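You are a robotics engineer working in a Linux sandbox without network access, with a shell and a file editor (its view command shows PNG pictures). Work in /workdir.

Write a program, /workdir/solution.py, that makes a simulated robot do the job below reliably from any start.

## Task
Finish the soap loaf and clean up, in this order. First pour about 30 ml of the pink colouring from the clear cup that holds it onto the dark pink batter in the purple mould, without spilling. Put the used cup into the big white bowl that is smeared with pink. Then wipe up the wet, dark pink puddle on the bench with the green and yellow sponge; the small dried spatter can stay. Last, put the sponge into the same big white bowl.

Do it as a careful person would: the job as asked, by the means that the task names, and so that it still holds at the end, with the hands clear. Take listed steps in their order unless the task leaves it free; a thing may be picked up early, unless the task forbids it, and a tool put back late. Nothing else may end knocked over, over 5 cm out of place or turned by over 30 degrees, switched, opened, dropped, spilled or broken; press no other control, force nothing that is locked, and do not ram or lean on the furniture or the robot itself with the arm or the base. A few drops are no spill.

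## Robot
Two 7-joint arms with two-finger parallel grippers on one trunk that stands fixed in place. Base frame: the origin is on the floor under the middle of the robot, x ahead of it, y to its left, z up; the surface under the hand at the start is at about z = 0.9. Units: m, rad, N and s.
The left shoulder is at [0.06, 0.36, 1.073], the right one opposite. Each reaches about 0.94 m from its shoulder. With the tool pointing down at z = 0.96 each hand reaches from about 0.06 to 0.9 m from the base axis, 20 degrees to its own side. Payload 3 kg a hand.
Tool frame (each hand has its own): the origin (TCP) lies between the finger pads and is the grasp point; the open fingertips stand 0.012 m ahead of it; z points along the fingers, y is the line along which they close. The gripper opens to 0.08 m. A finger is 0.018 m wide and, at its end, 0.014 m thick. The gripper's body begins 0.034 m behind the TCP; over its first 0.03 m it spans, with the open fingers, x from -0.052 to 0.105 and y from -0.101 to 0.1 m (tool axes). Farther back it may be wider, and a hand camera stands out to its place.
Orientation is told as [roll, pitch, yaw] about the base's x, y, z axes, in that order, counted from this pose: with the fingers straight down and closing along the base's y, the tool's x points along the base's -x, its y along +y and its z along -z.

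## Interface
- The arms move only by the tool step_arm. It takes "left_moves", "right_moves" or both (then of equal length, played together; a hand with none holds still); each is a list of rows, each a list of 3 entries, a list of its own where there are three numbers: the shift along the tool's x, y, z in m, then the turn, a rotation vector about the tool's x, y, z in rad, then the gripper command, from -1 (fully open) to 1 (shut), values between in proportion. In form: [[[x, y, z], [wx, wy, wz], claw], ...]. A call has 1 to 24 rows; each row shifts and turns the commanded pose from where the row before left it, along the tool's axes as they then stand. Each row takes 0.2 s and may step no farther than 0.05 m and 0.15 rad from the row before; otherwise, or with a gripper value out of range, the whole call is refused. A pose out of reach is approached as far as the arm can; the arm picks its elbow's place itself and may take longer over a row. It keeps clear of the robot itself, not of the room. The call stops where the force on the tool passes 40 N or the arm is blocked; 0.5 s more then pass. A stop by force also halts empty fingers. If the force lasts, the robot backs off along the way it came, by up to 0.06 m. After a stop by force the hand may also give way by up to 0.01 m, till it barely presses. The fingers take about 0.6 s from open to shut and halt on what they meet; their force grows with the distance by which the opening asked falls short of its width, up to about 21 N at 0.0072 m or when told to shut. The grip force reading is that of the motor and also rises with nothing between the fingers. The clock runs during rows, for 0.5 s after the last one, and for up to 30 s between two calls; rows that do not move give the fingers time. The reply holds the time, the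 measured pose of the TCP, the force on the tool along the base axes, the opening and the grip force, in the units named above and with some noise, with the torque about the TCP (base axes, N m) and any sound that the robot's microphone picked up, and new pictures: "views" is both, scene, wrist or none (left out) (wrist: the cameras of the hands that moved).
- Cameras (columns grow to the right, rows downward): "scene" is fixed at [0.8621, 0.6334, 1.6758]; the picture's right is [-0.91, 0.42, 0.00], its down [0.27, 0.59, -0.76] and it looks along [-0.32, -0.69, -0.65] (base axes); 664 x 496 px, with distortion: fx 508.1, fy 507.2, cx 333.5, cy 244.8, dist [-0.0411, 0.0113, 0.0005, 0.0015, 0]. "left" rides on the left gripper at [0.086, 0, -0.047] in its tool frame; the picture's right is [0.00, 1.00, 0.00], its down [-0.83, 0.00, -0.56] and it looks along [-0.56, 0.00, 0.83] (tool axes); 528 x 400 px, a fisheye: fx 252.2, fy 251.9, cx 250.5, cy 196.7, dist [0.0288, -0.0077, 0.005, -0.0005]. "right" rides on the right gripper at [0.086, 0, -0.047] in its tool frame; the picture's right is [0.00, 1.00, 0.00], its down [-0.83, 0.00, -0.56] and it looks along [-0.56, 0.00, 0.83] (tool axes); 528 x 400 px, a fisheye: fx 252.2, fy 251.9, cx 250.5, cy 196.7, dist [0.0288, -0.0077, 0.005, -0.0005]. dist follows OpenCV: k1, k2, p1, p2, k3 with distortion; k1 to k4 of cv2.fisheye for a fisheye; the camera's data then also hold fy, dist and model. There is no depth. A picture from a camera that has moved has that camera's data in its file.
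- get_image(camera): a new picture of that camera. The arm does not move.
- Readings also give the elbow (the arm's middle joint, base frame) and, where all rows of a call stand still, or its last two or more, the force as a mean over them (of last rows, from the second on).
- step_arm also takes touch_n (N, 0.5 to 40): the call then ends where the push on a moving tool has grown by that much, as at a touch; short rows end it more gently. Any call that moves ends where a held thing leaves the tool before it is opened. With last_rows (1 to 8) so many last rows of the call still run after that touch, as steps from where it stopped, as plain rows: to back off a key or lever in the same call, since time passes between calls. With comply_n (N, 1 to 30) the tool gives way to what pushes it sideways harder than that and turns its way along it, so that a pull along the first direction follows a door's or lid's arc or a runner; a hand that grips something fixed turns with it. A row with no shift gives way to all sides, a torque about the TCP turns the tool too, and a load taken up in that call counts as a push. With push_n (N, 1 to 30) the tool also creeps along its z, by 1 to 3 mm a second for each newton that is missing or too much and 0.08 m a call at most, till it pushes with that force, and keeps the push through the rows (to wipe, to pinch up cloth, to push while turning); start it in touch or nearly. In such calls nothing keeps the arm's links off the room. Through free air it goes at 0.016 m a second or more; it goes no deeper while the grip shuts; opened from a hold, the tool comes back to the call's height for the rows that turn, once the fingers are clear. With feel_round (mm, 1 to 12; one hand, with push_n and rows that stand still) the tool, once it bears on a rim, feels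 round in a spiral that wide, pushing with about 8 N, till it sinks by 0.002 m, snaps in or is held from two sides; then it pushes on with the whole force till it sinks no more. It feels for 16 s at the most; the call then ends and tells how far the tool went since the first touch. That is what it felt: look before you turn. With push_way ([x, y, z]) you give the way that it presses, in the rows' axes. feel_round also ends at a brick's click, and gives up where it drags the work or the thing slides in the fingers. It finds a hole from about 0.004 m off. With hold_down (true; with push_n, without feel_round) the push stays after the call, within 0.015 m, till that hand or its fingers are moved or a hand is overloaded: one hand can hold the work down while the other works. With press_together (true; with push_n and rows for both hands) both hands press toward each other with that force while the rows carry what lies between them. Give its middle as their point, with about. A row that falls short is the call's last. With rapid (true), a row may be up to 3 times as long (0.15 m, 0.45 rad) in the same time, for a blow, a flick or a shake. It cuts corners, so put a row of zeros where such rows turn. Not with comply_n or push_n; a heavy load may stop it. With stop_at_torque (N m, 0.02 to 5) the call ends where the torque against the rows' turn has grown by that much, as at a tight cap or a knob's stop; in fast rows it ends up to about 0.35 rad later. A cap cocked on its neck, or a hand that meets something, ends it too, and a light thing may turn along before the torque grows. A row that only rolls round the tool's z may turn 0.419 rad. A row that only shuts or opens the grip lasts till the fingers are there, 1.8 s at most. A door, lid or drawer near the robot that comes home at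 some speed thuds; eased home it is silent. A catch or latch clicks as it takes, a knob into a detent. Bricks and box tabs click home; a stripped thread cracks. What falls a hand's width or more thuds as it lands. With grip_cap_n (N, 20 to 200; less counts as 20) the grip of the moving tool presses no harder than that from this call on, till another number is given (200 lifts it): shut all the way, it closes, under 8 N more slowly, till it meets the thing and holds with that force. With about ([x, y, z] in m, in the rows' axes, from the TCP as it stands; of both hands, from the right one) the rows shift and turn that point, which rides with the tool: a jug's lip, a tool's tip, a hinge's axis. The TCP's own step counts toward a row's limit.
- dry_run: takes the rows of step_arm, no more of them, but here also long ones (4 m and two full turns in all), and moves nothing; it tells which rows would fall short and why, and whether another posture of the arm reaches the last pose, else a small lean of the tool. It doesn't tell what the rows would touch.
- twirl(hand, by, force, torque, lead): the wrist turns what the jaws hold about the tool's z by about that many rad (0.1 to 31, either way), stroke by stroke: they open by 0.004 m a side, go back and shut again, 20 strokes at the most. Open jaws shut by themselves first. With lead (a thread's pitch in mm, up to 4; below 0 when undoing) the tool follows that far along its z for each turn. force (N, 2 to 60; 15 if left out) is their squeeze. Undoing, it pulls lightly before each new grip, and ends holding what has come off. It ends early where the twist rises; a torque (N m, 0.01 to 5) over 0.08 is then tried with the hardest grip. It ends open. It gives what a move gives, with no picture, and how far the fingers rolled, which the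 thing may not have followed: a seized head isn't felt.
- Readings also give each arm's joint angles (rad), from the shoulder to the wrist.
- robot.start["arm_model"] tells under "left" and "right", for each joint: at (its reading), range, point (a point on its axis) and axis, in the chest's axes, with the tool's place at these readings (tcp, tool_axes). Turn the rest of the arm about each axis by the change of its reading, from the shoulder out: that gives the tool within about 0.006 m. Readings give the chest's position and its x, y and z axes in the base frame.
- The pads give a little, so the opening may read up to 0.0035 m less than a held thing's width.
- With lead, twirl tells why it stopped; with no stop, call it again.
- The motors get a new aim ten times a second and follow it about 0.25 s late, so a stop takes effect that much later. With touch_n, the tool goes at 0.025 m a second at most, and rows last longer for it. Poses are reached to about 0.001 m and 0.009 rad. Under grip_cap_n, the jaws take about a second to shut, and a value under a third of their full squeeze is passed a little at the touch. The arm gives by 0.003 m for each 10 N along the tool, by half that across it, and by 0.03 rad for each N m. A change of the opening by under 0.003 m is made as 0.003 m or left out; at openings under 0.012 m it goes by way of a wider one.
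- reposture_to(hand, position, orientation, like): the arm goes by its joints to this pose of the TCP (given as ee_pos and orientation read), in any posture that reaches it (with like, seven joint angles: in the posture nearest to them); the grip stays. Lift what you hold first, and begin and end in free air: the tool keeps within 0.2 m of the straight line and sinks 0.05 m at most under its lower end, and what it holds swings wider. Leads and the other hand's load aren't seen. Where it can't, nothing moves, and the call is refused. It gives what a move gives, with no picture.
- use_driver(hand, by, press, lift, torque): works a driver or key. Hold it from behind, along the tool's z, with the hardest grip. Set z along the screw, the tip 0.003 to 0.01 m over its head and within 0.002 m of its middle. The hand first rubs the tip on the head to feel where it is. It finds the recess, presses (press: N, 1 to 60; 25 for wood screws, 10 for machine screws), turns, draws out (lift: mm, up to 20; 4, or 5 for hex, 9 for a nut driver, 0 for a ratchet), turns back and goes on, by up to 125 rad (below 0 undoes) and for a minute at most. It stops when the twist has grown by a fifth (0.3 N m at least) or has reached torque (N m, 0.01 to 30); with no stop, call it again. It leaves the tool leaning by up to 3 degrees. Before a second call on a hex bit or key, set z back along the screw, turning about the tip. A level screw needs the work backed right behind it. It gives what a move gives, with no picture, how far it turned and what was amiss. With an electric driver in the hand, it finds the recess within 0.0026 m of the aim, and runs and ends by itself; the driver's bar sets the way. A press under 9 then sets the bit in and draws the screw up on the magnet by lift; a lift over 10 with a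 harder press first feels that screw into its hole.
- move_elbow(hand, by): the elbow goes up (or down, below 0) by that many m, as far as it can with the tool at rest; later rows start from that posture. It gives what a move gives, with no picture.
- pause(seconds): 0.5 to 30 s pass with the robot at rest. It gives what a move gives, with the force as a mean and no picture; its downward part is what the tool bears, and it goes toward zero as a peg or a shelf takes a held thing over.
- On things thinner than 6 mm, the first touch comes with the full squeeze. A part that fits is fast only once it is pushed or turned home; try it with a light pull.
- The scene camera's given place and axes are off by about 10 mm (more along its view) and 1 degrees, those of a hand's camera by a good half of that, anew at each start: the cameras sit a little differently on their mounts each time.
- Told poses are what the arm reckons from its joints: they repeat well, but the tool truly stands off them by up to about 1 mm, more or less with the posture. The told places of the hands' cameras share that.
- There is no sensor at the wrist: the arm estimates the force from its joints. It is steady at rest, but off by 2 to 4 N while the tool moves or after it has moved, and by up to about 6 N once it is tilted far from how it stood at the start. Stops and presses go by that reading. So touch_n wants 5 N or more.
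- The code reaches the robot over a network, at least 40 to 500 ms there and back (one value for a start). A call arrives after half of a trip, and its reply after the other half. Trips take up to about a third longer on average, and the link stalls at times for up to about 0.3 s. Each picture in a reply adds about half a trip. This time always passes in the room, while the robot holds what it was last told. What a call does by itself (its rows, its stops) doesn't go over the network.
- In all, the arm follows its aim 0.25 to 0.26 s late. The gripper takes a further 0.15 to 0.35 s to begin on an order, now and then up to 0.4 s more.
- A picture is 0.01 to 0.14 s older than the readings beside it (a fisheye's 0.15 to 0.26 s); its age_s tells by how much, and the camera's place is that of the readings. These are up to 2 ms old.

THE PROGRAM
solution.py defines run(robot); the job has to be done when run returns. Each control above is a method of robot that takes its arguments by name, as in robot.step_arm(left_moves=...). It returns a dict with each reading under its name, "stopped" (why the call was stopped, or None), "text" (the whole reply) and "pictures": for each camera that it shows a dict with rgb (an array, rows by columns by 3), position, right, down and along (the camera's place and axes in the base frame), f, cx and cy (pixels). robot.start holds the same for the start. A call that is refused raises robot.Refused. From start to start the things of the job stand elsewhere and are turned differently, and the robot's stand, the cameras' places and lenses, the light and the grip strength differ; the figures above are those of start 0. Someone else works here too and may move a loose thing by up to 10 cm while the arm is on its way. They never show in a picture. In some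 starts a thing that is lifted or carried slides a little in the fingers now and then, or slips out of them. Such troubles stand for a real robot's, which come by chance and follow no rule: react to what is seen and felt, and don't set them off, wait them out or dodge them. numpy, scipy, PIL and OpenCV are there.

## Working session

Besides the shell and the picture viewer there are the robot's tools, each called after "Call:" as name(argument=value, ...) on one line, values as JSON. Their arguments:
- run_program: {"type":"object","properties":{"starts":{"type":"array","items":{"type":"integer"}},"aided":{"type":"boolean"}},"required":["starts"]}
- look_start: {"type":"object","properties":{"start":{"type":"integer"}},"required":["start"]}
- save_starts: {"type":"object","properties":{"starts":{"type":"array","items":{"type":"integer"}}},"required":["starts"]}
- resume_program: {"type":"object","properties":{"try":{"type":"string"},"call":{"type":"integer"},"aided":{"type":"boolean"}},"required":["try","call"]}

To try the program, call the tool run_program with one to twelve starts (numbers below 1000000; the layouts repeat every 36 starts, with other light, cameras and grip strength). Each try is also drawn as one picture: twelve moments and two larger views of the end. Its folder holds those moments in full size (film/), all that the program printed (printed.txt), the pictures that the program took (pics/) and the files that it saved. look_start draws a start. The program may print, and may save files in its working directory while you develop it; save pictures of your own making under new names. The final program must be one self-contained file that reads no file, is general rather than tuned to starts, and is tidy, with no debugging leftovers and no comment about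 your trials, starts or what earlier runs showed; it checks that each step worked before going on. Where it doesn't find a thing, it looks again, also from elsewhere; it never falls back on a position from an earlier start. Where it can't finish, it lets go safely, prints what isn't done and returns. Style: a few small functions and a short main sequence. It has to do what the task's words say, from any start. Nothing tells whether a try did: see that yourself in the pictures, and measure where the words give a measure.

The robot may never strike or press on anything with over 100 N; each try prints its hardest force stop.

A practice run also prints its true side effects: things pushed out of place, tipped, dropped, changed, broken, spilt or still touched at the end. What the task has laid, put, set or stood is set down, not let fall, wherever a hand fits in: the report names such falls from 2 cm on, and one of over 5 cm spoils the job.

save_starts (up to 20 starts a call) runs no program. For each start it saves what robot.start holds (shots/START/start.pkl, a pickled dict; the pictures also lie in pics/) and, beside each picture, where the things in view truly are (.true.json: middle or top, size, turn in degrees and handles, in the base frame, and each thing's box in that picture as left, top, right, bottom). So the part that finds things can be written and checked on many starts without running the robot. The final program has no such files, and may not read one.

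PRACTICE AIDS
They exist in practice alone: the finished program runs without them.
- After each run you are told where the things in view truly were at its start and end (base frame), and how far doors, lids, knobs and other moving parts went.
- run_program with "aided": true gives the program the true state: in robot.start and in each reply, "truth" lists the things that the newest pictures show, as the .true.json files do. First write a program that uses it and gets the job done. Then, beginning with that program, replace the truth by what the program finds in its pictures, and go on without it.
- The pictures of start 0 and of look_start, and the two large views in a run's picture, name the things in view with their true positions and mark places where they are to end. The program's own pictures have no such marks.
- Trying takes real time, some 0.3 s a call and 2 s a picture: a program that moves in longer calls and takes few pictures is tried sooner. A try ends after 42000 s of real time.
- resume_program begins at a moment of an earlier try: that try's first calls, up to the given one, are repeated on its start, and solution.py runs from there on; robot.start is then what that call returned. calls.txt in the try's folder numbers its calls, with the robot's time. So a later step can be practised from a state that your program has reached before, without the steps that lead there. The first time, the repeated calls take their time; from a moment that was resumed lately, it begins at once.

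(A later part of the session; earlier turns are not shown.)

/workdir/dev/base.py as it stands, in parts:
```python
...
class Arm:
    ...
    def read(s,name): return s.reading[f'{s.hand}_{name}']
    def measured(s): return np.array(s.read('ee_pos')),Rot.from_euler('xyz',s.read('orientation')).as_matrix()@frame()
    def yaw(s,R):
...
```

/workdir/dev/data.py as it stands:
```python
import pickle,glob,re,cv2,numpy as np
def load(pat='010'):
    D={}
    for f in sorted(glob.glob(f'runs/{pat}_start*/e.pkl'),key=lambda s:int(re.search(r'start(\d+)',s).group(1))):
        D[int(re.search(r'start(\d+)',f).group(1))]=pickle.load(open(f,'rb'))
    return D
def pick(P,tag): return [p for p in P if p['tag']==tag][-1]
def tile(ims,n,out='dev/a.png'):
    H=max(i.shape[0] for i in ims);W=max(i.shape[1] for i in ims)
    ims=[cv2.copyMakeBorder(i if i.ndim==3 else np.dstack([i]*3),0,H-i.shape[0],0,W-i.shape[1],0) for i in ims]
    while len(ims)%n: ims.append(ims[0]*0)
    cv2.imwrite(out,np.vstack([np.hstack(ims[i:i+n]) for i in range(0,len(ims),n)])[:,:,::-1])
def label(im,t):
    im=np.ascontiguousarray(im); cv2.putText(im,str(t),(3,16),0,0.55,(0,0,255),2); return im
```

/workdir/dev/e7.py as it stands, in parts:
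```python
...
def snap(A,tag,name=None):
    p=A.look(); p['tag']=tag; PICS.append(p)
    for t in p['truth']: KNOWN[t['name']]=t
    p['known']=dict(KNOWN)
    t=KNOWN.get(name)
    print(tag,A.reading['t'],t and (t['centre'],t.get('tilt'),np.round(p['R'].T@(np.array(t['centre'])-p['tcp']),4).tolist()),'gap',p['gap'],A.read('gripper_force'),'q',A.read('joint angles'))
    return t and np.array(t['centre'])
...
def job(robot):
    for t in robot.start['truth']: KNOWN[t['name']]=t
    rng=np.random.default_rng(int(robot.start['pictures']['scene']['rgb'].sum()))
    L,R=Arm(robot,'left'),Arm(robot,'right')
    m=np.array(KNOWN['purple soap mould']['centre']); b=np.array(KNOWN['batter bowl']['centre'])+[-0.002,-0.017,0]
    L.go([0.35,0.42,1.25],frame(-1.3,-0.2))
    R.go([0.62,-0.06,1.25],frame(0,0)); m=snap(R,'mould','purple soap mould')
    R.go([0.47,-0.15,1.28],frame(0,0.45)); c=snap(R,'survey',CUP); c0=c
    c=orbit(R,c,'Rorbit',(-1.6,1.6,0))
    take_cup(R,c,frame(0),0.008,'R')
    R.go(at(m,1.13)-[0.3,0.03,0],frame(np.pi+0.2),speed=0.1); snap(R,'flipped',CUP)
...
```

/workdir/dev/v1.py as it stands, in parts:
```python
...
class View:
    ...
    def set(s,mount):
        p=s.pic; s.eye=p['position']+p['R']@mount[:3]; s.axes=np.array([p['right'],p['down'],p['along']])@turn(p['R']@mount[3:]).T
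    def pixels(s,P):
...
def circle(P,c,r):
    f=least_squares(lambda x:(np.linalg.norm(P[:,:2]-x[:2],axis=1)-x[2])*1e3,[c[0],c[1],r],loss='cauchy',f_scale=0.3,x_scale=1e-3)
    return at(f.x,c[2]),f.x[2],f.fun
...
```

View /workdir/dev/a.png

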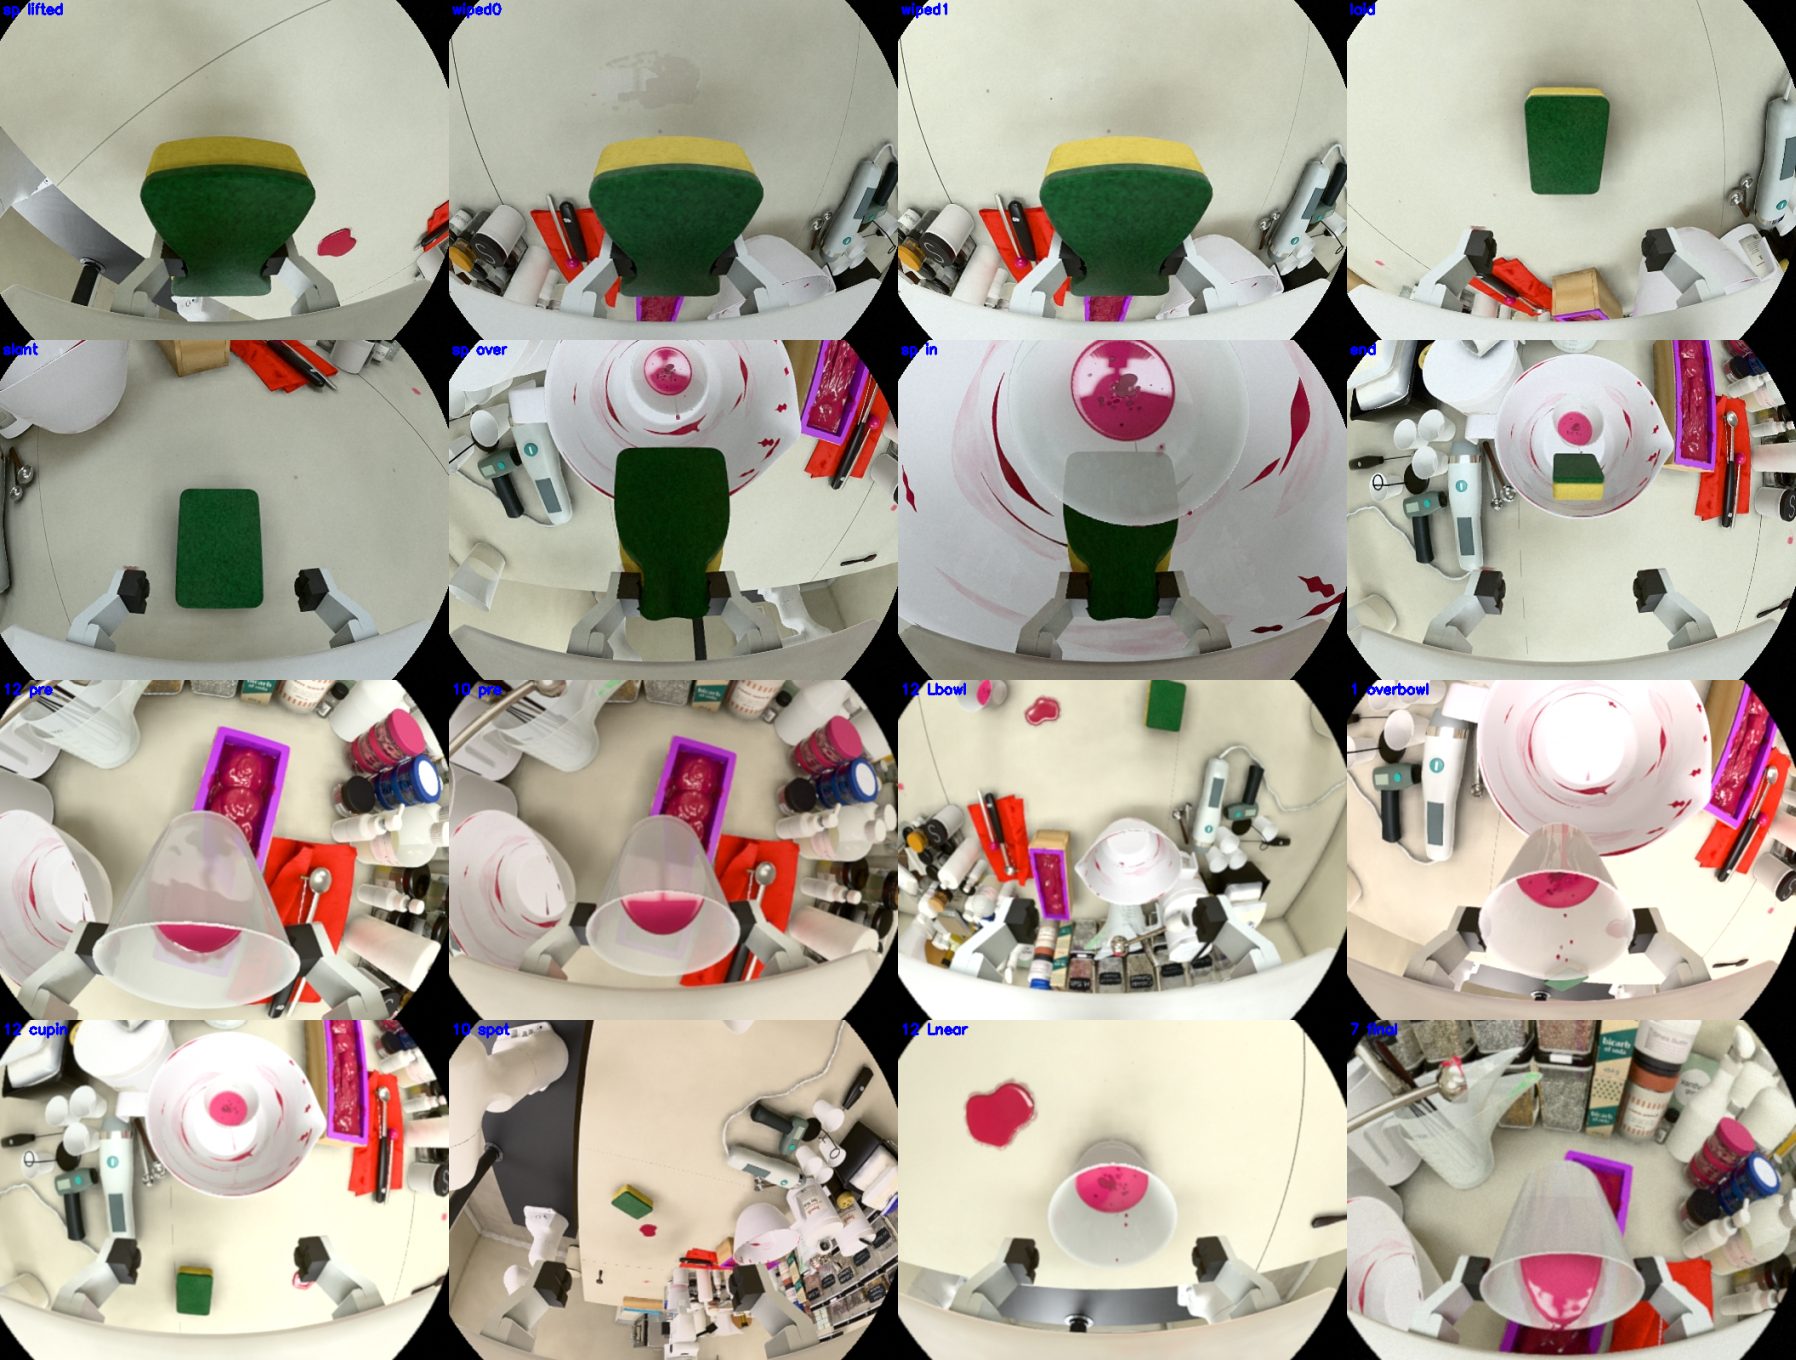

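```bash
cd /workdir; cat > solution.py <<'E'
"""Pours colouring onto the soap loaf, wipes up the puddle, and puts cup and sponge into the bowl.

The right hand pours; the left hand, which reaches the bowl, does the rest.
Lengths are in m, angles in rad, volumes in ml, places in the base frame.
"""
import cv2
import numpy as np
from scipy import ndimage
from scipy.optimize import brentq, least_squares, minimize
from scipy.spatial.transform import Rotation

DOSE = 30.0
BENCH = 0.9
CUP_TOP, CUP_RIM = 0.978, 0.0376
MOULD_TOP, MOULD_SIZE = 0.98, (0.246, 0.077)
BOWL_TOP, BOWL_RIM = 1.025, 0.0955
SPONGE_TOP, SPONGE_SIZE = 0.932, (0.096, 0.066)
CARRY = 1.14  # height of the TCP at which a load clears the things on the bench
OPEN = 0.08
UP = np.array([0.0, 0.0, 1.0])
CIRCLE = np.array([[np.cos(a), np.sin(a), 0.0] for a in np.radians(np.arange(0, 360, 4))])

# Places (x, y) from which to search, in the order in which they are tried.
OVER_RIGHT = [(0.5, -0.17), (0.58, -0.3), (0.52, 0.02), (0.4, -0.3)]
OVER_LEFT = [(0.47, 0.08), (0.52, -0.08), (0.45, 0.25), (0.36, 0.0)]
BEFORE_MOULD = [(0.62, -0.08), (0.68, -0.2), (0.66, 0.02)]
BEFORE_BOWL = [(0.56, 0.13), (0.62, 0.25), (0.6, 0.02)]


class Trouble(Exception):
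    """A step did not work out."""


def turn(vector):
    return Rotation.from_rotvec(vector).as_matrix()


def frame(yaw=0.0, tilt=0.0):
    """Tool axes: fingers down, tilted so that the camera's side rises, then turned by yaw."""
    return turn([0, 0, yaw]) @ turn([0, tilt, 0]) @ np.diag([-1.0, 1.0, -1.0])


def heading(yaw):
    return np.array([np.cos(yaw), np.sin(yaw), 0.0])


def at(place, z):
    return np.array([place[0], place[1], z])


def apart(a, b):
    return np.linalg.norm(np.asarray(a)[..., :2] - np.asarray(b)[:2], axis=-1)


def nearest(angle, to, period):
    return (angle - to + period / 2) % period - period / 2 + to


# ---------------------------------------------------------------- camera and arm

class View:
    """A hand camera's picture. mount is the camera's error: a shift and a turn in its own axes."""

    def __init__(self, picture, mount):
        self.picture = picture
        self.red, self.green, self.blue = cv2.split(picture["rgb"].astype(np.float32))
        self.pink = np.minimum(self.red - self.green, 2 * (self.blue - self.green)).clip(0)
        self.focal = np.array([picture["f"], picture["fy"]])
        self.middle = np.array([picture["cx"], picture["cy"]])
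        self.angles = np.linspace(0, 2, 800)
        self.radii = self.angles * np.polyval([*picture["dist"][3::-1], 1], self.angles ** 2)
        self.remount(mount)

    def remount(self, mount):
        told = np.array([self.picture[name] for name in ("right", "down", "along")])
        self.eye = self.picture["position"] + mount[:3] @ told
        self.axes = turn(mount[3:]) @ told

    def pixels(self, points):
        ray = (points - self.eye) @ self.axes.T
        side = np.linalg.norm(ray[..., :2], axis=-1, keepdims=True) + 1e-9
        radius = np.interp(np.arctan2(side, ray[..., 2:]), self.angles, self.radii)
        return self.middle + self.focal * ray[..., :2] * radius / side

    def points(self, pixels, z):
        flat = (pixels - self.middle) / self.focal
        radius = np.linalg.norm(flat, axis=-1, keepdims=True) + 1e-9
        angle = np.interp(radius, self.radii, self.angles)
        ray = np.concatenate([flat / radius * np.sin(angle), np.cos(angle)], -1) @ self.axes
        return self.eye + ray * (z - self.eye[2]) / ray[..., 2:]

    def sample(self, image, points):
        return cv2.remap(image, self.pixels(points).astype(np.float32), None, cv2.INTER_CUBIC)

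    def colour(self, low, high, saturation):
        """1 where the hue lies between low and high (degrees), else 0."""
        hsv = cv2.cvtColor(cv2.GaussianBlur(self.picture["rgb"], (3, 3), 0), cv2.COLOR_RGB2HSV)
        mask = cv2.inRange(hsv, (low // 2, int(255 * saturation), 20), (high // 2, 255, 255))
        return mask.astype(np.float32) / 255


class Arm:
    def __init__(self, robot, hand):
        self.robot, self.hand, self.side = robot, hand, 1 if hand == "left" else -1
        self.reading = robot.start
        self.position, self.axes = self.measured()
        self.gap = OPEN
        self.taken_at = None  # the pose in which the load was grasped
        self.mount, self.calibrated = np.zeros(6), False

    def read(self, name):
        return self.reading[f"{self.hand}_{name}"]

    def measured(self):
        told = Rotation.from_euler("xyz", self.read("orientation")).as_matrix()
        return np.array(self.read("ee_pos")), told @ frame()

    def holding(self):
        return self.read("gripper_force") > 2

    def yaw(self, axes):
        """The yaw of these axes, within the range of this arm's wrist."""
        return nearest(np.arctan2(-axes[0, 1], axes[1, 1]), -1.2 * self.side, 2 * np.pi)

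    def play(self, poses, **options):
        """One call through the poses. Returns why it did not arrive, or None."""
        rows = []
        for position, axes in poses:
            shift = self.axes.T @ (position - self.position)
            twist = Rotation.from_matrix(self.axes.T @ axes).as_rotvec()
            rows.append([shift.tolist(), twist.tolist(), 1 - 2 * self.gap / OPEN])
            self.position, self.axes = position, axes
        try:
            self.reading = self.robot.step_arm(**{f"{self.hand}_moves": rows}, views="none", **options)
            why = self.reading["stopped"]
        except self.robot.Refused as refusal:
            why = str(refusal)
        if not why and np.linalg.norm(self.measured()[0] - self.position) > 0.012:
            why = "out of reach"
        if why:
            self.position, self.axes = self.measured()
        return why

    def follow(self, poses, **options):
        for first in range(0, len(poses), 24):
            why = self.play(poses[first:first + 24], **options)
            if self.taken_at and not self.holding():
                raise Trouble(f"the {self.hand} hand lost its load")
            if why and "touch_n" in options and "force" in why:
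                return
            if why:
                raise Trouble(f"the {self.hand} arm did not arrive: {why}")

    def go(self, position, axes=None, speed=0.18, spin=0.65, **options):
        """Moves in a straight line, turning the way round that the wrist allows."""
        axes = self.axes if axes is None else axes
        yaw, sweep = self.yaw(self.axes), self.yaw(axes) - self.yaw(self.axes)
        lean = turn([0, 0, -yaw]) @ self.axes
        swing = Rotation.from_matrix(turn([0, 0, -yaw - sweep]) @ axes @ lean.T).as_rotvec()
        way = np.asarray(position) - self.position
        seconds = max(np.linalg.norm(way) / speed, np.hypot(sweep, np.linalg.norm(swing)) / spin)
        self.follow([(self.position + t * way, turn([0, 0, yaw + t * sweep]) @ turn(t * swing) @ lean)
                     for t in np.linspace(0, 1, int(seconds / 0.2) + 2)[1:]], **options)

    def rise(self, z, **options):
        if self.position[2] < z:
            self.go(at(self.position, z), **options)

    def grip(self, gap):
        self.gap, self.taken_at = gap, None
        for _ in range(2):
            if not self.play([(self.position, self.axes)] * 6, grip_cap_n=20):
                break

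    def grasp(self, position, gap):
        """Lowers the open fingers round a thing, takes it and lifts it off the bench."""
        self.go(position, touch_n=6)
        if self.position[2] > position[2] + 0.005:
            raise Trouble(f"the {self.hand} hand met something on its way down")
        self.grip(gap)
        self.taken_at = self.position, self.axes
        self.go(self.position + 0.05 * UP, speed=0.05)

    def set_down(self, position, axes=None, gap=OPEN):
        """Lowers the load to position, or till it bears, and draws the opened hand off it."""
        self.go(position + 0.02 * UP, axes, speed=0.08)
        self.go(position, speed=0.015, touch_n=5)
        self.grip(gap)
        self.go(self.position + 0.07 * UP, speed=0.07)

    def let_go(self):
        """Puts back whatever is still held, and raises the open hand."""
        if self.taken_at and self.holding():
            position, axes = self.taken_at
            if apart(self.position, position) > 0.02:
                self.go(at(self.position, CARRY), frame(self.yaw(self.axes)), speed=0.06, spin=0.3)
                self.go(at(position, CARRY), axes, speed=0.1)
            self.set_down(position - 0.003 * UP, axes)
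        self.grip(OPEN)
        self.rise(CARRY, speed=0.1)

    def park(self):
        self.rise(1.18)
        self.go([0.35, 0.45 * self.side, 1.25], frame(-1.3 * self.side, -0.2))

    def look(self):
        return View(self.robot.get_image(camera=self.hand)["pictures"][self.hand], self.mount)

    def search(self, name, find, places, tilt):
        """Looks from one place after another till find sees the thing."""
        self.rise(CARRY)
        for place in places:
            self.go(at(place, 1.27), frame(0, tilt))
            found = find(self.look())
            if found is not None:
                return found
        raise Trouble(f"the {name} was not found")


# ---------------------------------------------------------------- finding things

def grid(centre, z, reach, step):
    """A square of level points round centre."""
    steps = step * np.arange(-round(reach / step), round(reach / step) + 1)
    x, y = np.meshgrid(centre[0] + steps, centre[1] + steps, indexing="ij")
    return np.dstack([x, y, np.full_like(x, z)])


def peak(scores):
    return np.unravel_index(scores.argmax(), scores.shape)


def ring_scores(view, image, points, radii):
    """For each radius and point: the share of a circle there along which the image falls outward."""
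    step = points[1, 0, 0] - points[0, 0, 0]
    slopes = np.array(np.gradient(cv2.GaussianBlur(view.sample(image, points), (0, 0), 1)))
    slopes /= -np.hypot(np.hypot(*slopes), 1.0)
    offsets = grid((0, 0), 0, max(radii) + 2 * step, step)
    distance = apart(offsets, (0, 0)) + 1e-9
    scores = []
    for radius in radii:
        ring = (1 - abs(distance - radius) / step).clip(0)
        scores.append(sum(cv2.filter2D(slopes[k], -1, ring * offsets[..., k] / distance / ring.sum(),
                                       borderType=cv2.BORDER_CONSTANT) for k in (0, 1)))
    return np.array(scores)


def find_cup(view, near, reach=0.16, step=0.001):
    """The pink disc of the liquid and the rim above it, each as (centre, radius), or None."""
    layers = []
    for image, z, low, high in (view.pink, 0.927, 0.022, 0.04), (view.blue, CUP_TOP, 0.033, 0.044):
        points, radii = grid(near, z, reach, step), np.arange(low, high, step)
        layers.append((points, radii, ring_scores(view, image, points, radii)))
    both = sum(ndimage.maximum_filter(scores.max(0), round(0.008 / step) + 1) for _, _, scores in layers)
    rings, quality = [], []
    for points, radii, scores in layers:
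        size, i, j = peak(scores * (apart(points, points[peak(both)]) < 0.012))
        rings.append((points[i, j], radii[size]))
        quality.append(scores[size, i, j])
    return rings if quality[0] > 0.3 and sum(quality) > 1.05 else None


def trace(view, image, centre, radius):
    """The pixels near a circle at which the image falls most steeply outward."""
    radii = radius + np.linspace(-0.002, 0.002, 41)
    strip = view.sample(image, centre + CIRCLE[:, None] * radii[:, None])
    slope = ndimage.gaussian_filter(strip, (0.7, 4), order=(0, 1), mode=("wrap", "nearest"))
    return view.pixels(centre + CIRCLE * radii[slope.argmin(1), None])


def fit_cup(sights, mount, calibrated):
    """Fits the cup's axis, the liquid's level and the camera's mount to (view, rings) pairs."""
    edges = [(view, trace(view, -view.green, *disc), trace(view, view.blue, *rim)) for view, (disc, rim) in sights]
    play = np.repeat([0.007, 0.01], 3) * (0.001 if calibrated else 1)

    def misses(x):
        for view, disc, rim in edges:
            view.remount(mount + x[3:] * play)
            yield apart(view.points(disc, x[2]), x) - cup_radius(x[2])
            yield apart(view.points(rim, CUP_TOP), x) - CUP_RIM

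    def costs(x, usual):
        miss = np.concatenate(list(misses(x))) / usual
        return np.r_[0.5 * np.sign(miss) * np.sqrt(np.log1p(miss ** 2)), x[3:]]

    x = np.r_[np.mean([disc[0] for _, (disc, _) in sights], 0), np.zeros(6)]
    for usual in 0.003, 0.0003:
        x = least_squares(costs, x, args=(usual,), x_scale=[0.005] * 3 + [1] * 6).x
    fits = max(np.median(abs(miss)) for miss in list(misses(x))[::2]) < 0.0007
    return (x[:3], mount + x[3:] * play) if fits else None


def rim_in_hand(view, position, axes, hold):
    """The held cup's rim as (x, z, tilt about y) in the tool frame, searched round hold."""
    grey = cv2.GaussianBlur(view.green + view.blue, (0, 0), 0.8)
    ridge = np.tanh(cv2.morphologyEx(grey, cv2.MORPH_TOPHAT, np.ones((7, 7))) / 25)

    def scores(holds, image):
        x, z, tilt = holds.T[..., None]
        a, b = CUP_RIM * CIRCLE[:, :2].T
        rim = np.stack([x + a * np.cos(tilt), 0.96 * b + 0 * x, z - a * np.sin(tilt)], -1)
        return view.sample(image, position + rim @ axes.T).mean(1)

    unit = np.array([0.001, 0.001, 0.02])
    holds = hold + unit * np.mgrid[-9:10, -5:12, -30:31].reshape(3, -1).T
    best = holds[scores(holds, cv2.GaussianBlur(ridge, (0, 0), 1.5)).argmax()]
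    fine = minimize(lambda d: -scores((best + unit * d)[None], ridge)[0], np.zeros(3), method="Nelder-Mead",
                    options={"initial_simplex": np.eye(4, 3)})
    return best + unit * fine.x if fine.fun < -0.3 else None


def find_mould(view, near=(0.85, -0.05), share=0.5):
    """The centre and yaw of the mould's purple rim, if that share of it is seen."""
    points, offsets = grid(near, MOULD_TOP, 0.3, 0.002), grid((0, 0), 0, 0.14, 0.002)
    purple = view.sample(view.colour(262, 304, 0.4), points)
    best, found = share, None
    for yaw in np.radians(np.arange(-40, 41, 2)):
        outside = (abs(offsets @ turn([0, 0, yaw]))[..., :2] - np.divide(MOULD_SIZE, 2)).max(-1)
        rim, margin = abs(outside + 0.004) < 0.004, abs(outside - 0.004) < 0.004
        scores = cv2.filter2D(purple, -1, (rim * 1.0 - margin) / rim.sum(), borderType=cv2.BORDER_CONSTANT)
        if scores.max() > best:
            best, found = scores.max(), (points[peak(scores)], yaw)
    return found


def find_bowl(view, near=(0.75, 0.15)):
    """The centre of the big white rim that has pink smears inside it, or None."""
    points = grid(near, BOWL_TOP, 0.26, 0.002)
    scores = ring_scores(view, view.blue, points, BOWL_RIM + np.arange(-0.008, 0.011, 0.002)).max(0)
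    centre = points[peak(scores)]
    smears = (view.sample(view.pink, points) > 25)[apart(points, centre) < BOWL_RIM].mean()
    return centre if scores.max() > 0.3 and 0.003 < smears < 0.3 else None


def sponge_colours(view):
    green = view.colour(90, 165, 0.35)
    either = np.maximum(green, view.colour(42, 90, 0.45))
    return green, cv2.morphologyEx(either, cv2.MORPH_CLOSE, np.ones((3, 3)))


def blobs(mask):
    """The patches of a mask, with their holes filled."""
    labels, count = ndimage.label(ndimage.binary_fill_holes(mask))
    sizes = np.bincount(labels.ravel())
    return [labels == k for k in range(1, count + 1) if sizes[k] >= 4]


def find_sponge(view):
    """The centre and yaw of the sponge on the bench: where both its top and its foot are in its outline."""
    green, either = sponge_colours(view)
    top, foot = (grid((0.4, 0.05), z, 0.4, 0.002) for z in (SPONGE_TOP - 0.002, BENCH + 0.004))
    greenness = view.sample(green, top)
    for blob in blobs((view.sample(either, top) > 0.5) & (view.sample(either, foot) > 0.5)):
        centre, size, degrees = cv2.minAreaRect(top[blob][:, :2].astype(np.float32) * 1000)
        sides = np.sort(size)[::-1] / 1000 / SPONGE_SIZE
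        if abs(sides - 1).max() < 0.3 and greenness[blob].mean() > 0.03:
            return at(centre, 0) / 1000, np.radians(degrees + 90 * (size[0] < size[1]))
    return None


def pink_patches(view, near, reach, edge):
    """The pink patches on the bench short of x = edge, as arrays of points, the largest first."""
    points = grid(near, BENCH, reach, 0.002)
    pink = view.sample(view.pink / (view.red + 20), points) > 0.12
    patches = [points[blob] for blob in blobs(ndimage.binary_closing(pink, iterations=2))]
    return sorted((patch for patch in patches if patch[:, 0].max() < edge), key=len, reverse=True)


def find_puddle(view, edge):
    patches = pink_patches(view, (0.45, 0.0), 0.3, edge)
    return patches[0] if patches and len(patches[0]) > 200 else None


def free_spot(view, edge):
    """A bare place on the bench, short of x = edge, that both hands reach."""
    points = grid((0.42, 0.0), BENCH, 0.3, 0.004)
    rgb = cv2.medianBlur(view.sample(view.picture["rgb"], points), 3) + 1.0
    shade = np.log(rgb / np.median(rgb[apart(points, (0.42, 0.0)) < 0.15], 0))
    bare = (np.ptp(shade, axis=-1) < 0.2) & (shade.mean(-1) > -0.45)
    room = ndimage.distance_transform_edt(bare) * 0.004
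    usable = (points[..., 0] > 0.36) & (points[..., 0] < edge) & (abs(points[..., 1]) < 0.17)
    best = peak(np.where(usable, room.clip(0, 0.11) - 0.1 * apart(points, (0.45, 0.0)), -1))
    if room[best] < 0.05:
        raise Trouble("there is no room to set the cup down")
    return points[best]


# ---------------------------------------------------------------- the cup

def cup_radius(z):
    """The inner radius of the standing cup at height z."""
    return 0.0302 + 0.125 * (z - BENCH - 0.03)


def volume_below(level):
    z = np.linspace(BENCH + 0.002, level, 200)
    return 1e6 * np.pi * np.mean(cup_radius(z) ** 2) * np.ptp(z)


def volume_kept(tilt):
    """What stays in the cup at this tilt, with the liquid standing a little over the lip."""
    z = np.linspace(BENCH + 0.002, CUP_TOP, 200)
    shore = cup_radius(CUP_TOP) - ((CUP_TOP - z) * np.cos(tilt) + 0.001) / np.sin(tilt)
    wet = np.arccos(np.clip(shore / cup_radius(z), -1, 1))
    return 1e6 * np.mean(cup_radius(z) ** 2 * (wet - np.sin(2 * wet) / 2)) * np.ptp(z)


def tilt_to_keep(volume):
    return brentq(lambda tilt: volume_kept(tilt) - np.clip(volume, 1, 220), 0.1, 1.6)


def locate_cup(arm, near, yaw):
    """The centre of the liquid's surface, seen from above; the hand ends turned to yaw.

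    The first time, the hand looks from three sides, which also calibrates its camera.
    """
    for _ in range(5):
        if near is None:
            places = OVER_LEFT if arm.hand == "left" else OVER_RIGHT
            near = arm.search("cup", lambda view: find_cup(view, (0.45, -0.1), 0.36, 0.002), places, 0.3)[0][0]
        sights = []
        for side in [yaw] if arm.calibrated else [yaw + 3.0, yaw + 1.5, yaw]:
            arm.rise(1.06)
            arm.go(at(near, 1.065) + 0.05 * heading(side), frame(side, 0.2))
            view = arm.look()
            rings = find_cup(view, near)
            if rings is None or apart(rings[0][0], near) > (0.015 if arm.calibrated else 0.03):
                near = rings and rings[0][0]
                break
            sights.append((view, rings))
        else:
            fit = fit_cup(sights, arm.mount, arm.calibrated)
            if fit:
                arm.mount, arm.calibrated = fit[1], True
                return fit[0]
    raise Trouble("the cup could not be measured")


def take_cup(arm, cup, axes, depth):
    """Grasps the cup from above, depth under its rim, after a last look that it has not been moved."""
    for _ in range(4):
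        arm.go(at(cup, 1.05), axes)
        arm.go(at(cup, 1.005), speed=0.1)
        rings, before = find_cup(arm.look(), cup, 0.08), cup
        if rings is None or apart(rings[1][0], cup) > 0.003:
            cup = locate_cup(arm, cup, arm.yaw(axes))
            arm.go(at(cup, 1.05), axes)
        if apart(cup, before) < 0.003:
            arm.go(at(cup, 1.005), speed=0.1)
            arm.grasp(at(cup, CUP_TOP - depth), 0.064)
            return
    raise Trouble("the cup does not stay in its place")


class HeldCup:
    """The cup in the pouring hand; follows where it slides in the fingers."""

    def __init__(self, arm, depth):
        self.arm = arm
        self.hold = np.array([0.0, -depth, 0.0])
        self.seen = None
        self.check()

    def check(self):
        view = self.arm.look()
        seen = rim_in_hand(view, *self.arm.measured(), self.hold)
        if seen is not None and self.seen is None:
            self.seen = seen
        elif seen is not None and (abs(seen - self.seen) > [0.003, 0.003, 0.035]).any():
            self.hold, self.seen = self.hold + seen - self.seen, seen
        return view

    def pose(self, point, tilt, ahead=0.0):
        """The tool pose for the cup at this tilt toward the robot, with the point of its mouth
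        that lies so far ahead of the middle at point."""
        cup = frame(np.pi + 0.2, tilt)
        axes = cup @ turn([0, -self.hold[2], 0])
        return point + ahead * cup[:, 0] - axes @ [self.hold[0], 0, self.hold[1]], axes

    def pouring(self, mould, tilt):
        """The tool pose with the lip over the mould, as low as the cup's foot allows."""
        lip = mould[0] - 0.048 * heading(mould[1]) + (0.015 + max(0.078 * np.cos(tilt), 0.04)) * UP
        return self.pose(lip, tilt, ahead=0.036)

    def tip(self, mould, start, end, rate):
        tilts = np.linspace(start, end, int(abs(end - start) / rate / 0.2) + 2)
        self.arm.go(*self.pouring(mould, start), speed=0.05, spin=0.15)
        self.arm.follow([self.pouring(mould, tilt) for tilt in tilts[1:]])


def pour(held, mould, first, last):
    """Takes the cup to the mould, tips it from where it is about to run to the last tilt, and back."""
    arm, safe = held.arm, min(0.6, first - 0.25)
    arm.rise(CARRY - 0.02, speed=0.08)
    aside = held.pose(at(mould[0], CARRY) - [0.29, 0.03, 0], 0)
    arm.go(*aside, speed=0.1, spin=0.55)
    for away in 0, 0.08, -0.08, 0, 0, 0:
        position, axes = held.pouring(mould, safe)
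        arm.go(position + [-0.03, away, 0.03], axes, speed=0.08, spin=0.25)
        seen, before = find_mould(held.check(), mould[0], 0.2), mould
        mould = seen or mould
        if seen and not away and apart(seen[0], before[0]) < 0.02:
            break
    else:
        raise Trouble("the mould is not where it was")
    held.tip(mould, safe, first - 0.05, 0.1)
    held.check()
    held.tip(mould, first - 0.05, last, 0.045)
    arm.robot.pause(seconds=4)
    held.check()
    held.tip(mould, last, safe, 0.22)
    arm.go(arm.position + [-0.03, 0, 0.03], speed=0.05)
    arm.go(*held.pose(at(mould[0], CARRY) - [0.29, 0.03, 0], 0), speed=0.08, spin=0.25)


# ---------------------------------------------------------------- the bowl and the sponge

def approach_bowl(arm, bowl, axes):
    """Carries the load to just short of the bowl, and returns where the bowl now stands."""
    arm.rise(CARRY, speed=0.08)
    for back in 0.09, 0.14, 0.09, 0.04, 0.09:
        arm.go(at(bowl, CARRY) - [back, -0.01, 0], axes, speed=0.1)
        seen = find_bowl(arm.look(), bowl)
        if seen is not None and apart(seen, bowl) < 0.025:
            return seen
        bowl = bowl if seen is None else seen
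    raise Trouble("the bowl is not where it was")


def look_into_bowl(arm, bowl):
    arm.go(at(bowl, 1.12) - [0.06, -0.01, 0], speed=0.1)
    arm.go(at(bowl, 1.17) - [0.1, -0.02, 0], frame(np.pi, 0.45))
    return arm.look()


def take_sponge(arm, sponge, slanted=False):
    """Grasps the sponge by its long sides: from above at its middle, or slanted at one end."""
    for _ in range(6):
        centre, yaw = sponge or arm.search("sponge", find_sponge, OVER_LEFT, 0.3)
        yaw = nearest(yaw, -2.3 if slanted else -0.6, np.pi)
        if slanted:
            position, axes, gap = at(centre, 0.925) + 0.036 * heading(yaw), frame(yaw, 0.96), 0.03
        else:
            position, axes, gap = at(centre, 0.926), frame(yaw), 0.036
        arm.go(position + 0.07 * UP, axes)
        sponge = find_sponge(arm.look())
        if sponge and apart(sponge[0], centre) < 0.004 and abs(np.sin(sponge[1] - yaw)) < 0.08:
            arm.go(position + 0.025 * UP, speed=0.1)
            arm.grasp(position, gap)
            return
    raise Trouble("the sponge does not stay in its place")


def rub(arm, patch):
    """Draws the pressed sponge slowly across a patch and back, a little farther."""
    x, low, high = patch[:, 0].mean(), patch[:, 1].min(), patch[:, 1].max()
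    for start, end in (high + 0.05, low - 0.03), (low - 0.09, high + 0.04):
        arm.go([x, start, 0.96], frame(), speed=0.12)
        arm.go([x, start, 0.9225], speed=0.05)
        arm.go([x, end, 0.9225], speed=0.025)
        arm.go([x, end, 0.96], speed=0.05)


# ---------------------------------------------------------------- the job

class Job:
    """The four steps. Each looks for what it needs, so it can be begun again after a trouble."""

    def __init__(self, robot):
        self.left, self.right = Arm(robot, "left"), Arm(robot, "right")
        self.cup = self.bowl = self.fill = self.edge = self.wiped = None
        self.allowance = 0.0  # tilt that the cup has needed beyond the reckoned one

    def pour_colouring(self):
        arm = self.right
        self.left.park()
        mould = arm.search("mould", find_mould, BEFORE_MOULD, 0.0)
        self.edge = mould[0][0] - 0.26  # the open bench ends here
        self.cup = locate_cup(arm, self.cup, 0.0)
        self.fill = self.fill or volume_below(self.cup[2])
        for _ in range(3):
            volume = volume_below(self.cup[2])
            if self.fill - volume > DOSE - 4:
                print(f"Poured {self.fill - volume:.1f} ml of {self.fill:.1f} ml.")
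                return arm.park()
            last = tilt_to_keep(self.fill - DOSE) + self.allowance
            take_cup(arm, self.cup, frame(), 0.008)
            held = HeldCup(arm, 0.008)
            pour(held, mould, min(tilt_to_keep(volume), last), last)
            spot = free_spot(self.left.look(), self.edge - 0.07)
            arm.go(*held.pose(at(spot, 1.08), 0), speed=0.1)
            held.check()
            arm.set_down(*held.pose(at(spot, CUP_TOP - 0.008), 0))
            self.cup = locate_cup(arm, spot, 3.0)
            self.allowance = np.clip(last - tilt_to_keep(volume_below(self.cup[2])), 0, 0.1)
        raise Trouble("too little colouring came out")

    def put_cup_away(self):
        arm = self.left
        self.bowl = arm.search("bowl", find_bowl, BEFORE_BOWL, 0.0)
        self.cup = locate_cup(arm, self.cup, -3.1)
        take_cup(arm, self.cup, frame(np.pi, 0.14), 0.001)
        self.bowl = approach_bowl(arm, self.bowl, frame(np.pi + 0.25, 0.14))
        arm.go(at(self.bowl, 1.12) - [0.03, 0, 0], speed=0.1)
        arm.go(at(self.bowl, 1.06), speed=0.06)
        arm.go(at(self.bowl, 1.025) + [0.021, 0, 0], speed=0.05)
        arm.set_down(at(arm.position, 0.987))
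        rings = find_cup(look_into_bowl(arm, self.bowl), self.bowl)
        if rings is None or apart(rings[0][0], self.bowl) > BOWL_RIM:
            raise Trouble("the cup is not seen in the bowl")

    def wipe_puddle(self):
        arm = self.left
        if self.wiped is None:
            self.wiped = arm.search("puddle", lambda view: find_puddle(view, self.edge), OVER_LEFT, 0.3)
        patch, middle = self.wiped, self.wiped.mean(0)
        take_sponge(arm, None)
        for _ in range(5):
            rub(arm, patch)
            arm.go(at(middle, 1.1) + [0.07, 0, 0], frame(0, 0.15))
            patches = pink_patches(arm.look(), middle, 0.18, self.edge)
            if not patches:
                return
            patch = patches[0]
        raise Trouble("pink is still on the bench")

    def put_sponge_away(self):
        """Held by one end, the sponge hangs down far enough to be stood beside the cup."""
        arm, spot = self.left, self.wiped.mean(0) + [0, 0.07, 0]
        if not arm.holding():
            take_sponge(arm, None)
        arm.go(at(spot, 1.0), frame(-2.3))
        arm.set_down(at(spot, 0.925))
        take_sponge(arm, find_sponge(arm.look()), slanted=True)
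        arm.go(at(arm.position, CARRY), frame(np.pi, 0.1), speed=0.1)
        self.bowl = approach_bowl(arm, self.bowl, frame(np.pi, 0.1))
        arm.go(at(self.bowl, CARRY) - [0.057, 0, 0], frame(np.pi, -0.1), speed=0.08)
        arm.go(at(self.bowl, 1.055) - [0.057, 0, 0], speed=0.05)
        arm.set_down(at(self.bowl, 0.993) - [0.048, 0, 0], gap=0.07)
        view, points = look_into_bowl(arm, self.bowl), grid(self.bowl, 0.99, BOWL_RIM, 0.002)
        if view.sample(sponge_colours(view)[1], points)[apart(points, self.bowl) < BOWL_RIM].mean() < 0.03:
            raise Trouble("the sponge is not seen in the bowl")


def persist(step, arm):
    """Tries a step up to four times, letting go safely after each trouble."""
    for _ in range(4):
        try:
            step()
            return True
        except Trouble as trouble:
            print(f"{step.__name__}: {trouble}")
        for _ in range(2):
            try:
                arm.let_go()
                break
            except Trouble as trouble:
                print(f"letting go: {trouble}")
    return False


def run(robot):
    job = Job(robot)
    steps = [(job.pour_colouring, job.right), (job.put_cup_away, job.left),
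             (job.wipe_puddle, job.left), (job.put_sponge_away, job.left)]
    for done, (step, arm) in enumerate(steps):
        if not persist(step, arm):
            print("Not done:", ", ".join(step.__name__ for step, _ in steps[done:]))
            return
    print("Done.")
E
cat > dev/t3.py <<'E'
import sys,time; sys.path.insert(0,'dev'); sys.path.insert(0,'.')
from data import *; import solution as S; from solution import *
D=load(); D.update(load('009'))
M={}; pairs=[]
for s,P in D.items():
  line=f'{s} {[p["tag"] for p in P if p["tag"][0]=="t"][-1]}'; hs=[]
  for H in 'RL':
    orb=[p for p in P if p['tag'].startswith(H+'orbit')]
    tr=lambda p:np.array([t for t in p['truth'] if t['name']=='colour cup'][0]['centre'])
    c=tr(orb[0]); t0=time.time()
    sights=[(v,find_cup(v,c)) for v in (View(p,np.zeros(6)) for p in orb)]
    x,m=fit_cup(sights,np.zeros(6),False); M[s,H]=m
    v=View(pick(P,H+'near'),m); r=find_cup(v,x,0.08)
    line+=f' | {H} {np.round(m[:3]*1e3).astype(int)} xy {np.round((x-c)[:2]*1e3,1)} h {(x[2]-.9)*1e3:.1f} near {r and np.round(apart(r[1][0],x)*1e3,1)}'; hs.append(x[2])
    if H=='R':
        p=pick(P,'Rafter3.0'); v=View(p,m); z=fit_cup([(v,find_cup(v,tr(p)))],m,True); line+=f' after {z and round((z[0][2]-.9)*1e3,1)}'; hs.append(z and z[0][2])
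  th=float(line.split()[1][1:]); V=[volume_below(h) if h else np.nan for h in hs]
  print(line,'V',np.round(V,1),'model %.1f'%volume_kept(np.radians(th)),'t %.1f'%(time.time()-t0))
pickle.dump(M,open('dev/mounts.pkl','wb'))
E
python3 dev/t3.py
```

```text
0 t65 | R [ 5 -5 -1] xy [0.8 0.8] h 30.6 near 2.0 after 23.9 | L [-5 -4  5] xy [-0.2 -0.3] h 23.7 near 1.0 V [73.2 54.2 53.6] model 40.7 t 1.0
1 t63 | R [-6 -7 -3] xy [ 1.5 -1. ] h 30.2 near 0.0 after 25.7 | L [ 2  3 -7] xy [-1.1  0.1] h 25.4 near 1.0 V [71.8 59.3 58.3] model 47.4 t 1.0Traceback (most recent call last):
  File "/workdir/dev/t3.py", line 12, in <module>
    x,m=fit_cup(sights,np.zeros(6),False); M[s,H]=m
    ^^^
TypeError: cannot unpack non-iterable NoneType object
```

```bash
cd /workdir; cat > dev/t4.py <<'E'
import sys,time; sys.path.insert(0,'dev'); sys.path.insert(0,'.')
from data import *; import solution as S; from solution import *
D=load(); ims=[]
for s,H in ((2,'R'),(2,'L'),(12,'R'),(10,'L')):
    for p in [p for p in D[s] if p['tag'].startswith(H+'orbit')]:
        c=np.array(p['known']['colour cup']['centre']); v=View(p,np.zeros(6)); r=find_cup(v,c)
        print(s,H,p['tag'],[(np.round((a-c)[:2]*1e3),round(b*1e3)) for a,b in r],np.round(p['tcp']-c,4),p['age_s'])
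        im=cv2.resize(p['rgb'][20:220,160:360],None,fx=2,fy=2,interpolation=cv2.INTER_CUBIC)
        for uv,col in ((trace(v,-v.green,*r[0]),(0,255,0)),(trace(v,v.blue,*r[1]),(0,0,255))):
            for q in (uv-[160,20]+.5)*2: cv2.circle(im,tuple(q.astype(int).tolist()),1,col,-1)
        ims.append(im)
tile(ims,3)
E
python3 dev/t4.py
```

```text
2 R Rorbit-1.6 [(array([3., 1.]), 32), (array([2., 0.]), 40)] [-0.0012 -0.042   0.1307] 0.219
2 R Rorbit1.6 [(array([-4.,  2.]), 31), (array([-4.,  2.]), 40)] [-0.0004  0.0417  0.131 ] 0.2
2 R Rorbit0.0 [(array([0., 6.]), 31), (array([1., 6.]), 40)] [0.0426 0.     0.1315] 0.219
2 L Lorbit0.1 [(array([-14.,   0.]), 30), (array([-11.,   0.]), 43)] [0.0418 0.003  0.1327] 0.229
2 L Lorbit-1.5 [(array([ 1., 14.]), 30), (array([ 1., 11.]), 43)] [ 0.0035 -0.0432  0.1328] 0.225
2 L Lorbit-3.1 [(array([16., -2.]), 30), (array([12., -2.]), 43)] [-0.0421 -0.0027  0.1321] 0.21
12 R Rorbit-1.6 [(array([-8., 10.]), 33), (array([-8.,  9.]), 42)] [-0.0008 -0.0425  0.1311] 0.223
12 R Rorbit1.6 [(array([ 9., -4.]), 33), (array([ 8., -3.]), 42)] [-0.0006  0.0419  0.1312] 0.235
12 R Rorbit0.0 [(array([-7., -6.]), 33), (array([-7., -6.]), 41)] [0.0424 0.     0.1308] 0.246
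10 L Lorbit0.1 [(array([ 0., -7.]), 27), (array([ 4., -8.]), 39)] [0.0435 0.0056 0.1314] 0.18
10 L Lorbit-1.5 [(array([-6., -2.]), 27), (array([-8., -5.]), 39)] [ 0.006  -0.041   0.1311] 0.177
10 L Lorbit-3.1 [(array([-1.,  5.]), 27), (array([-5.,  5.]), 39)] [-0.0391 -0.001   0.131 ] 0.199
```

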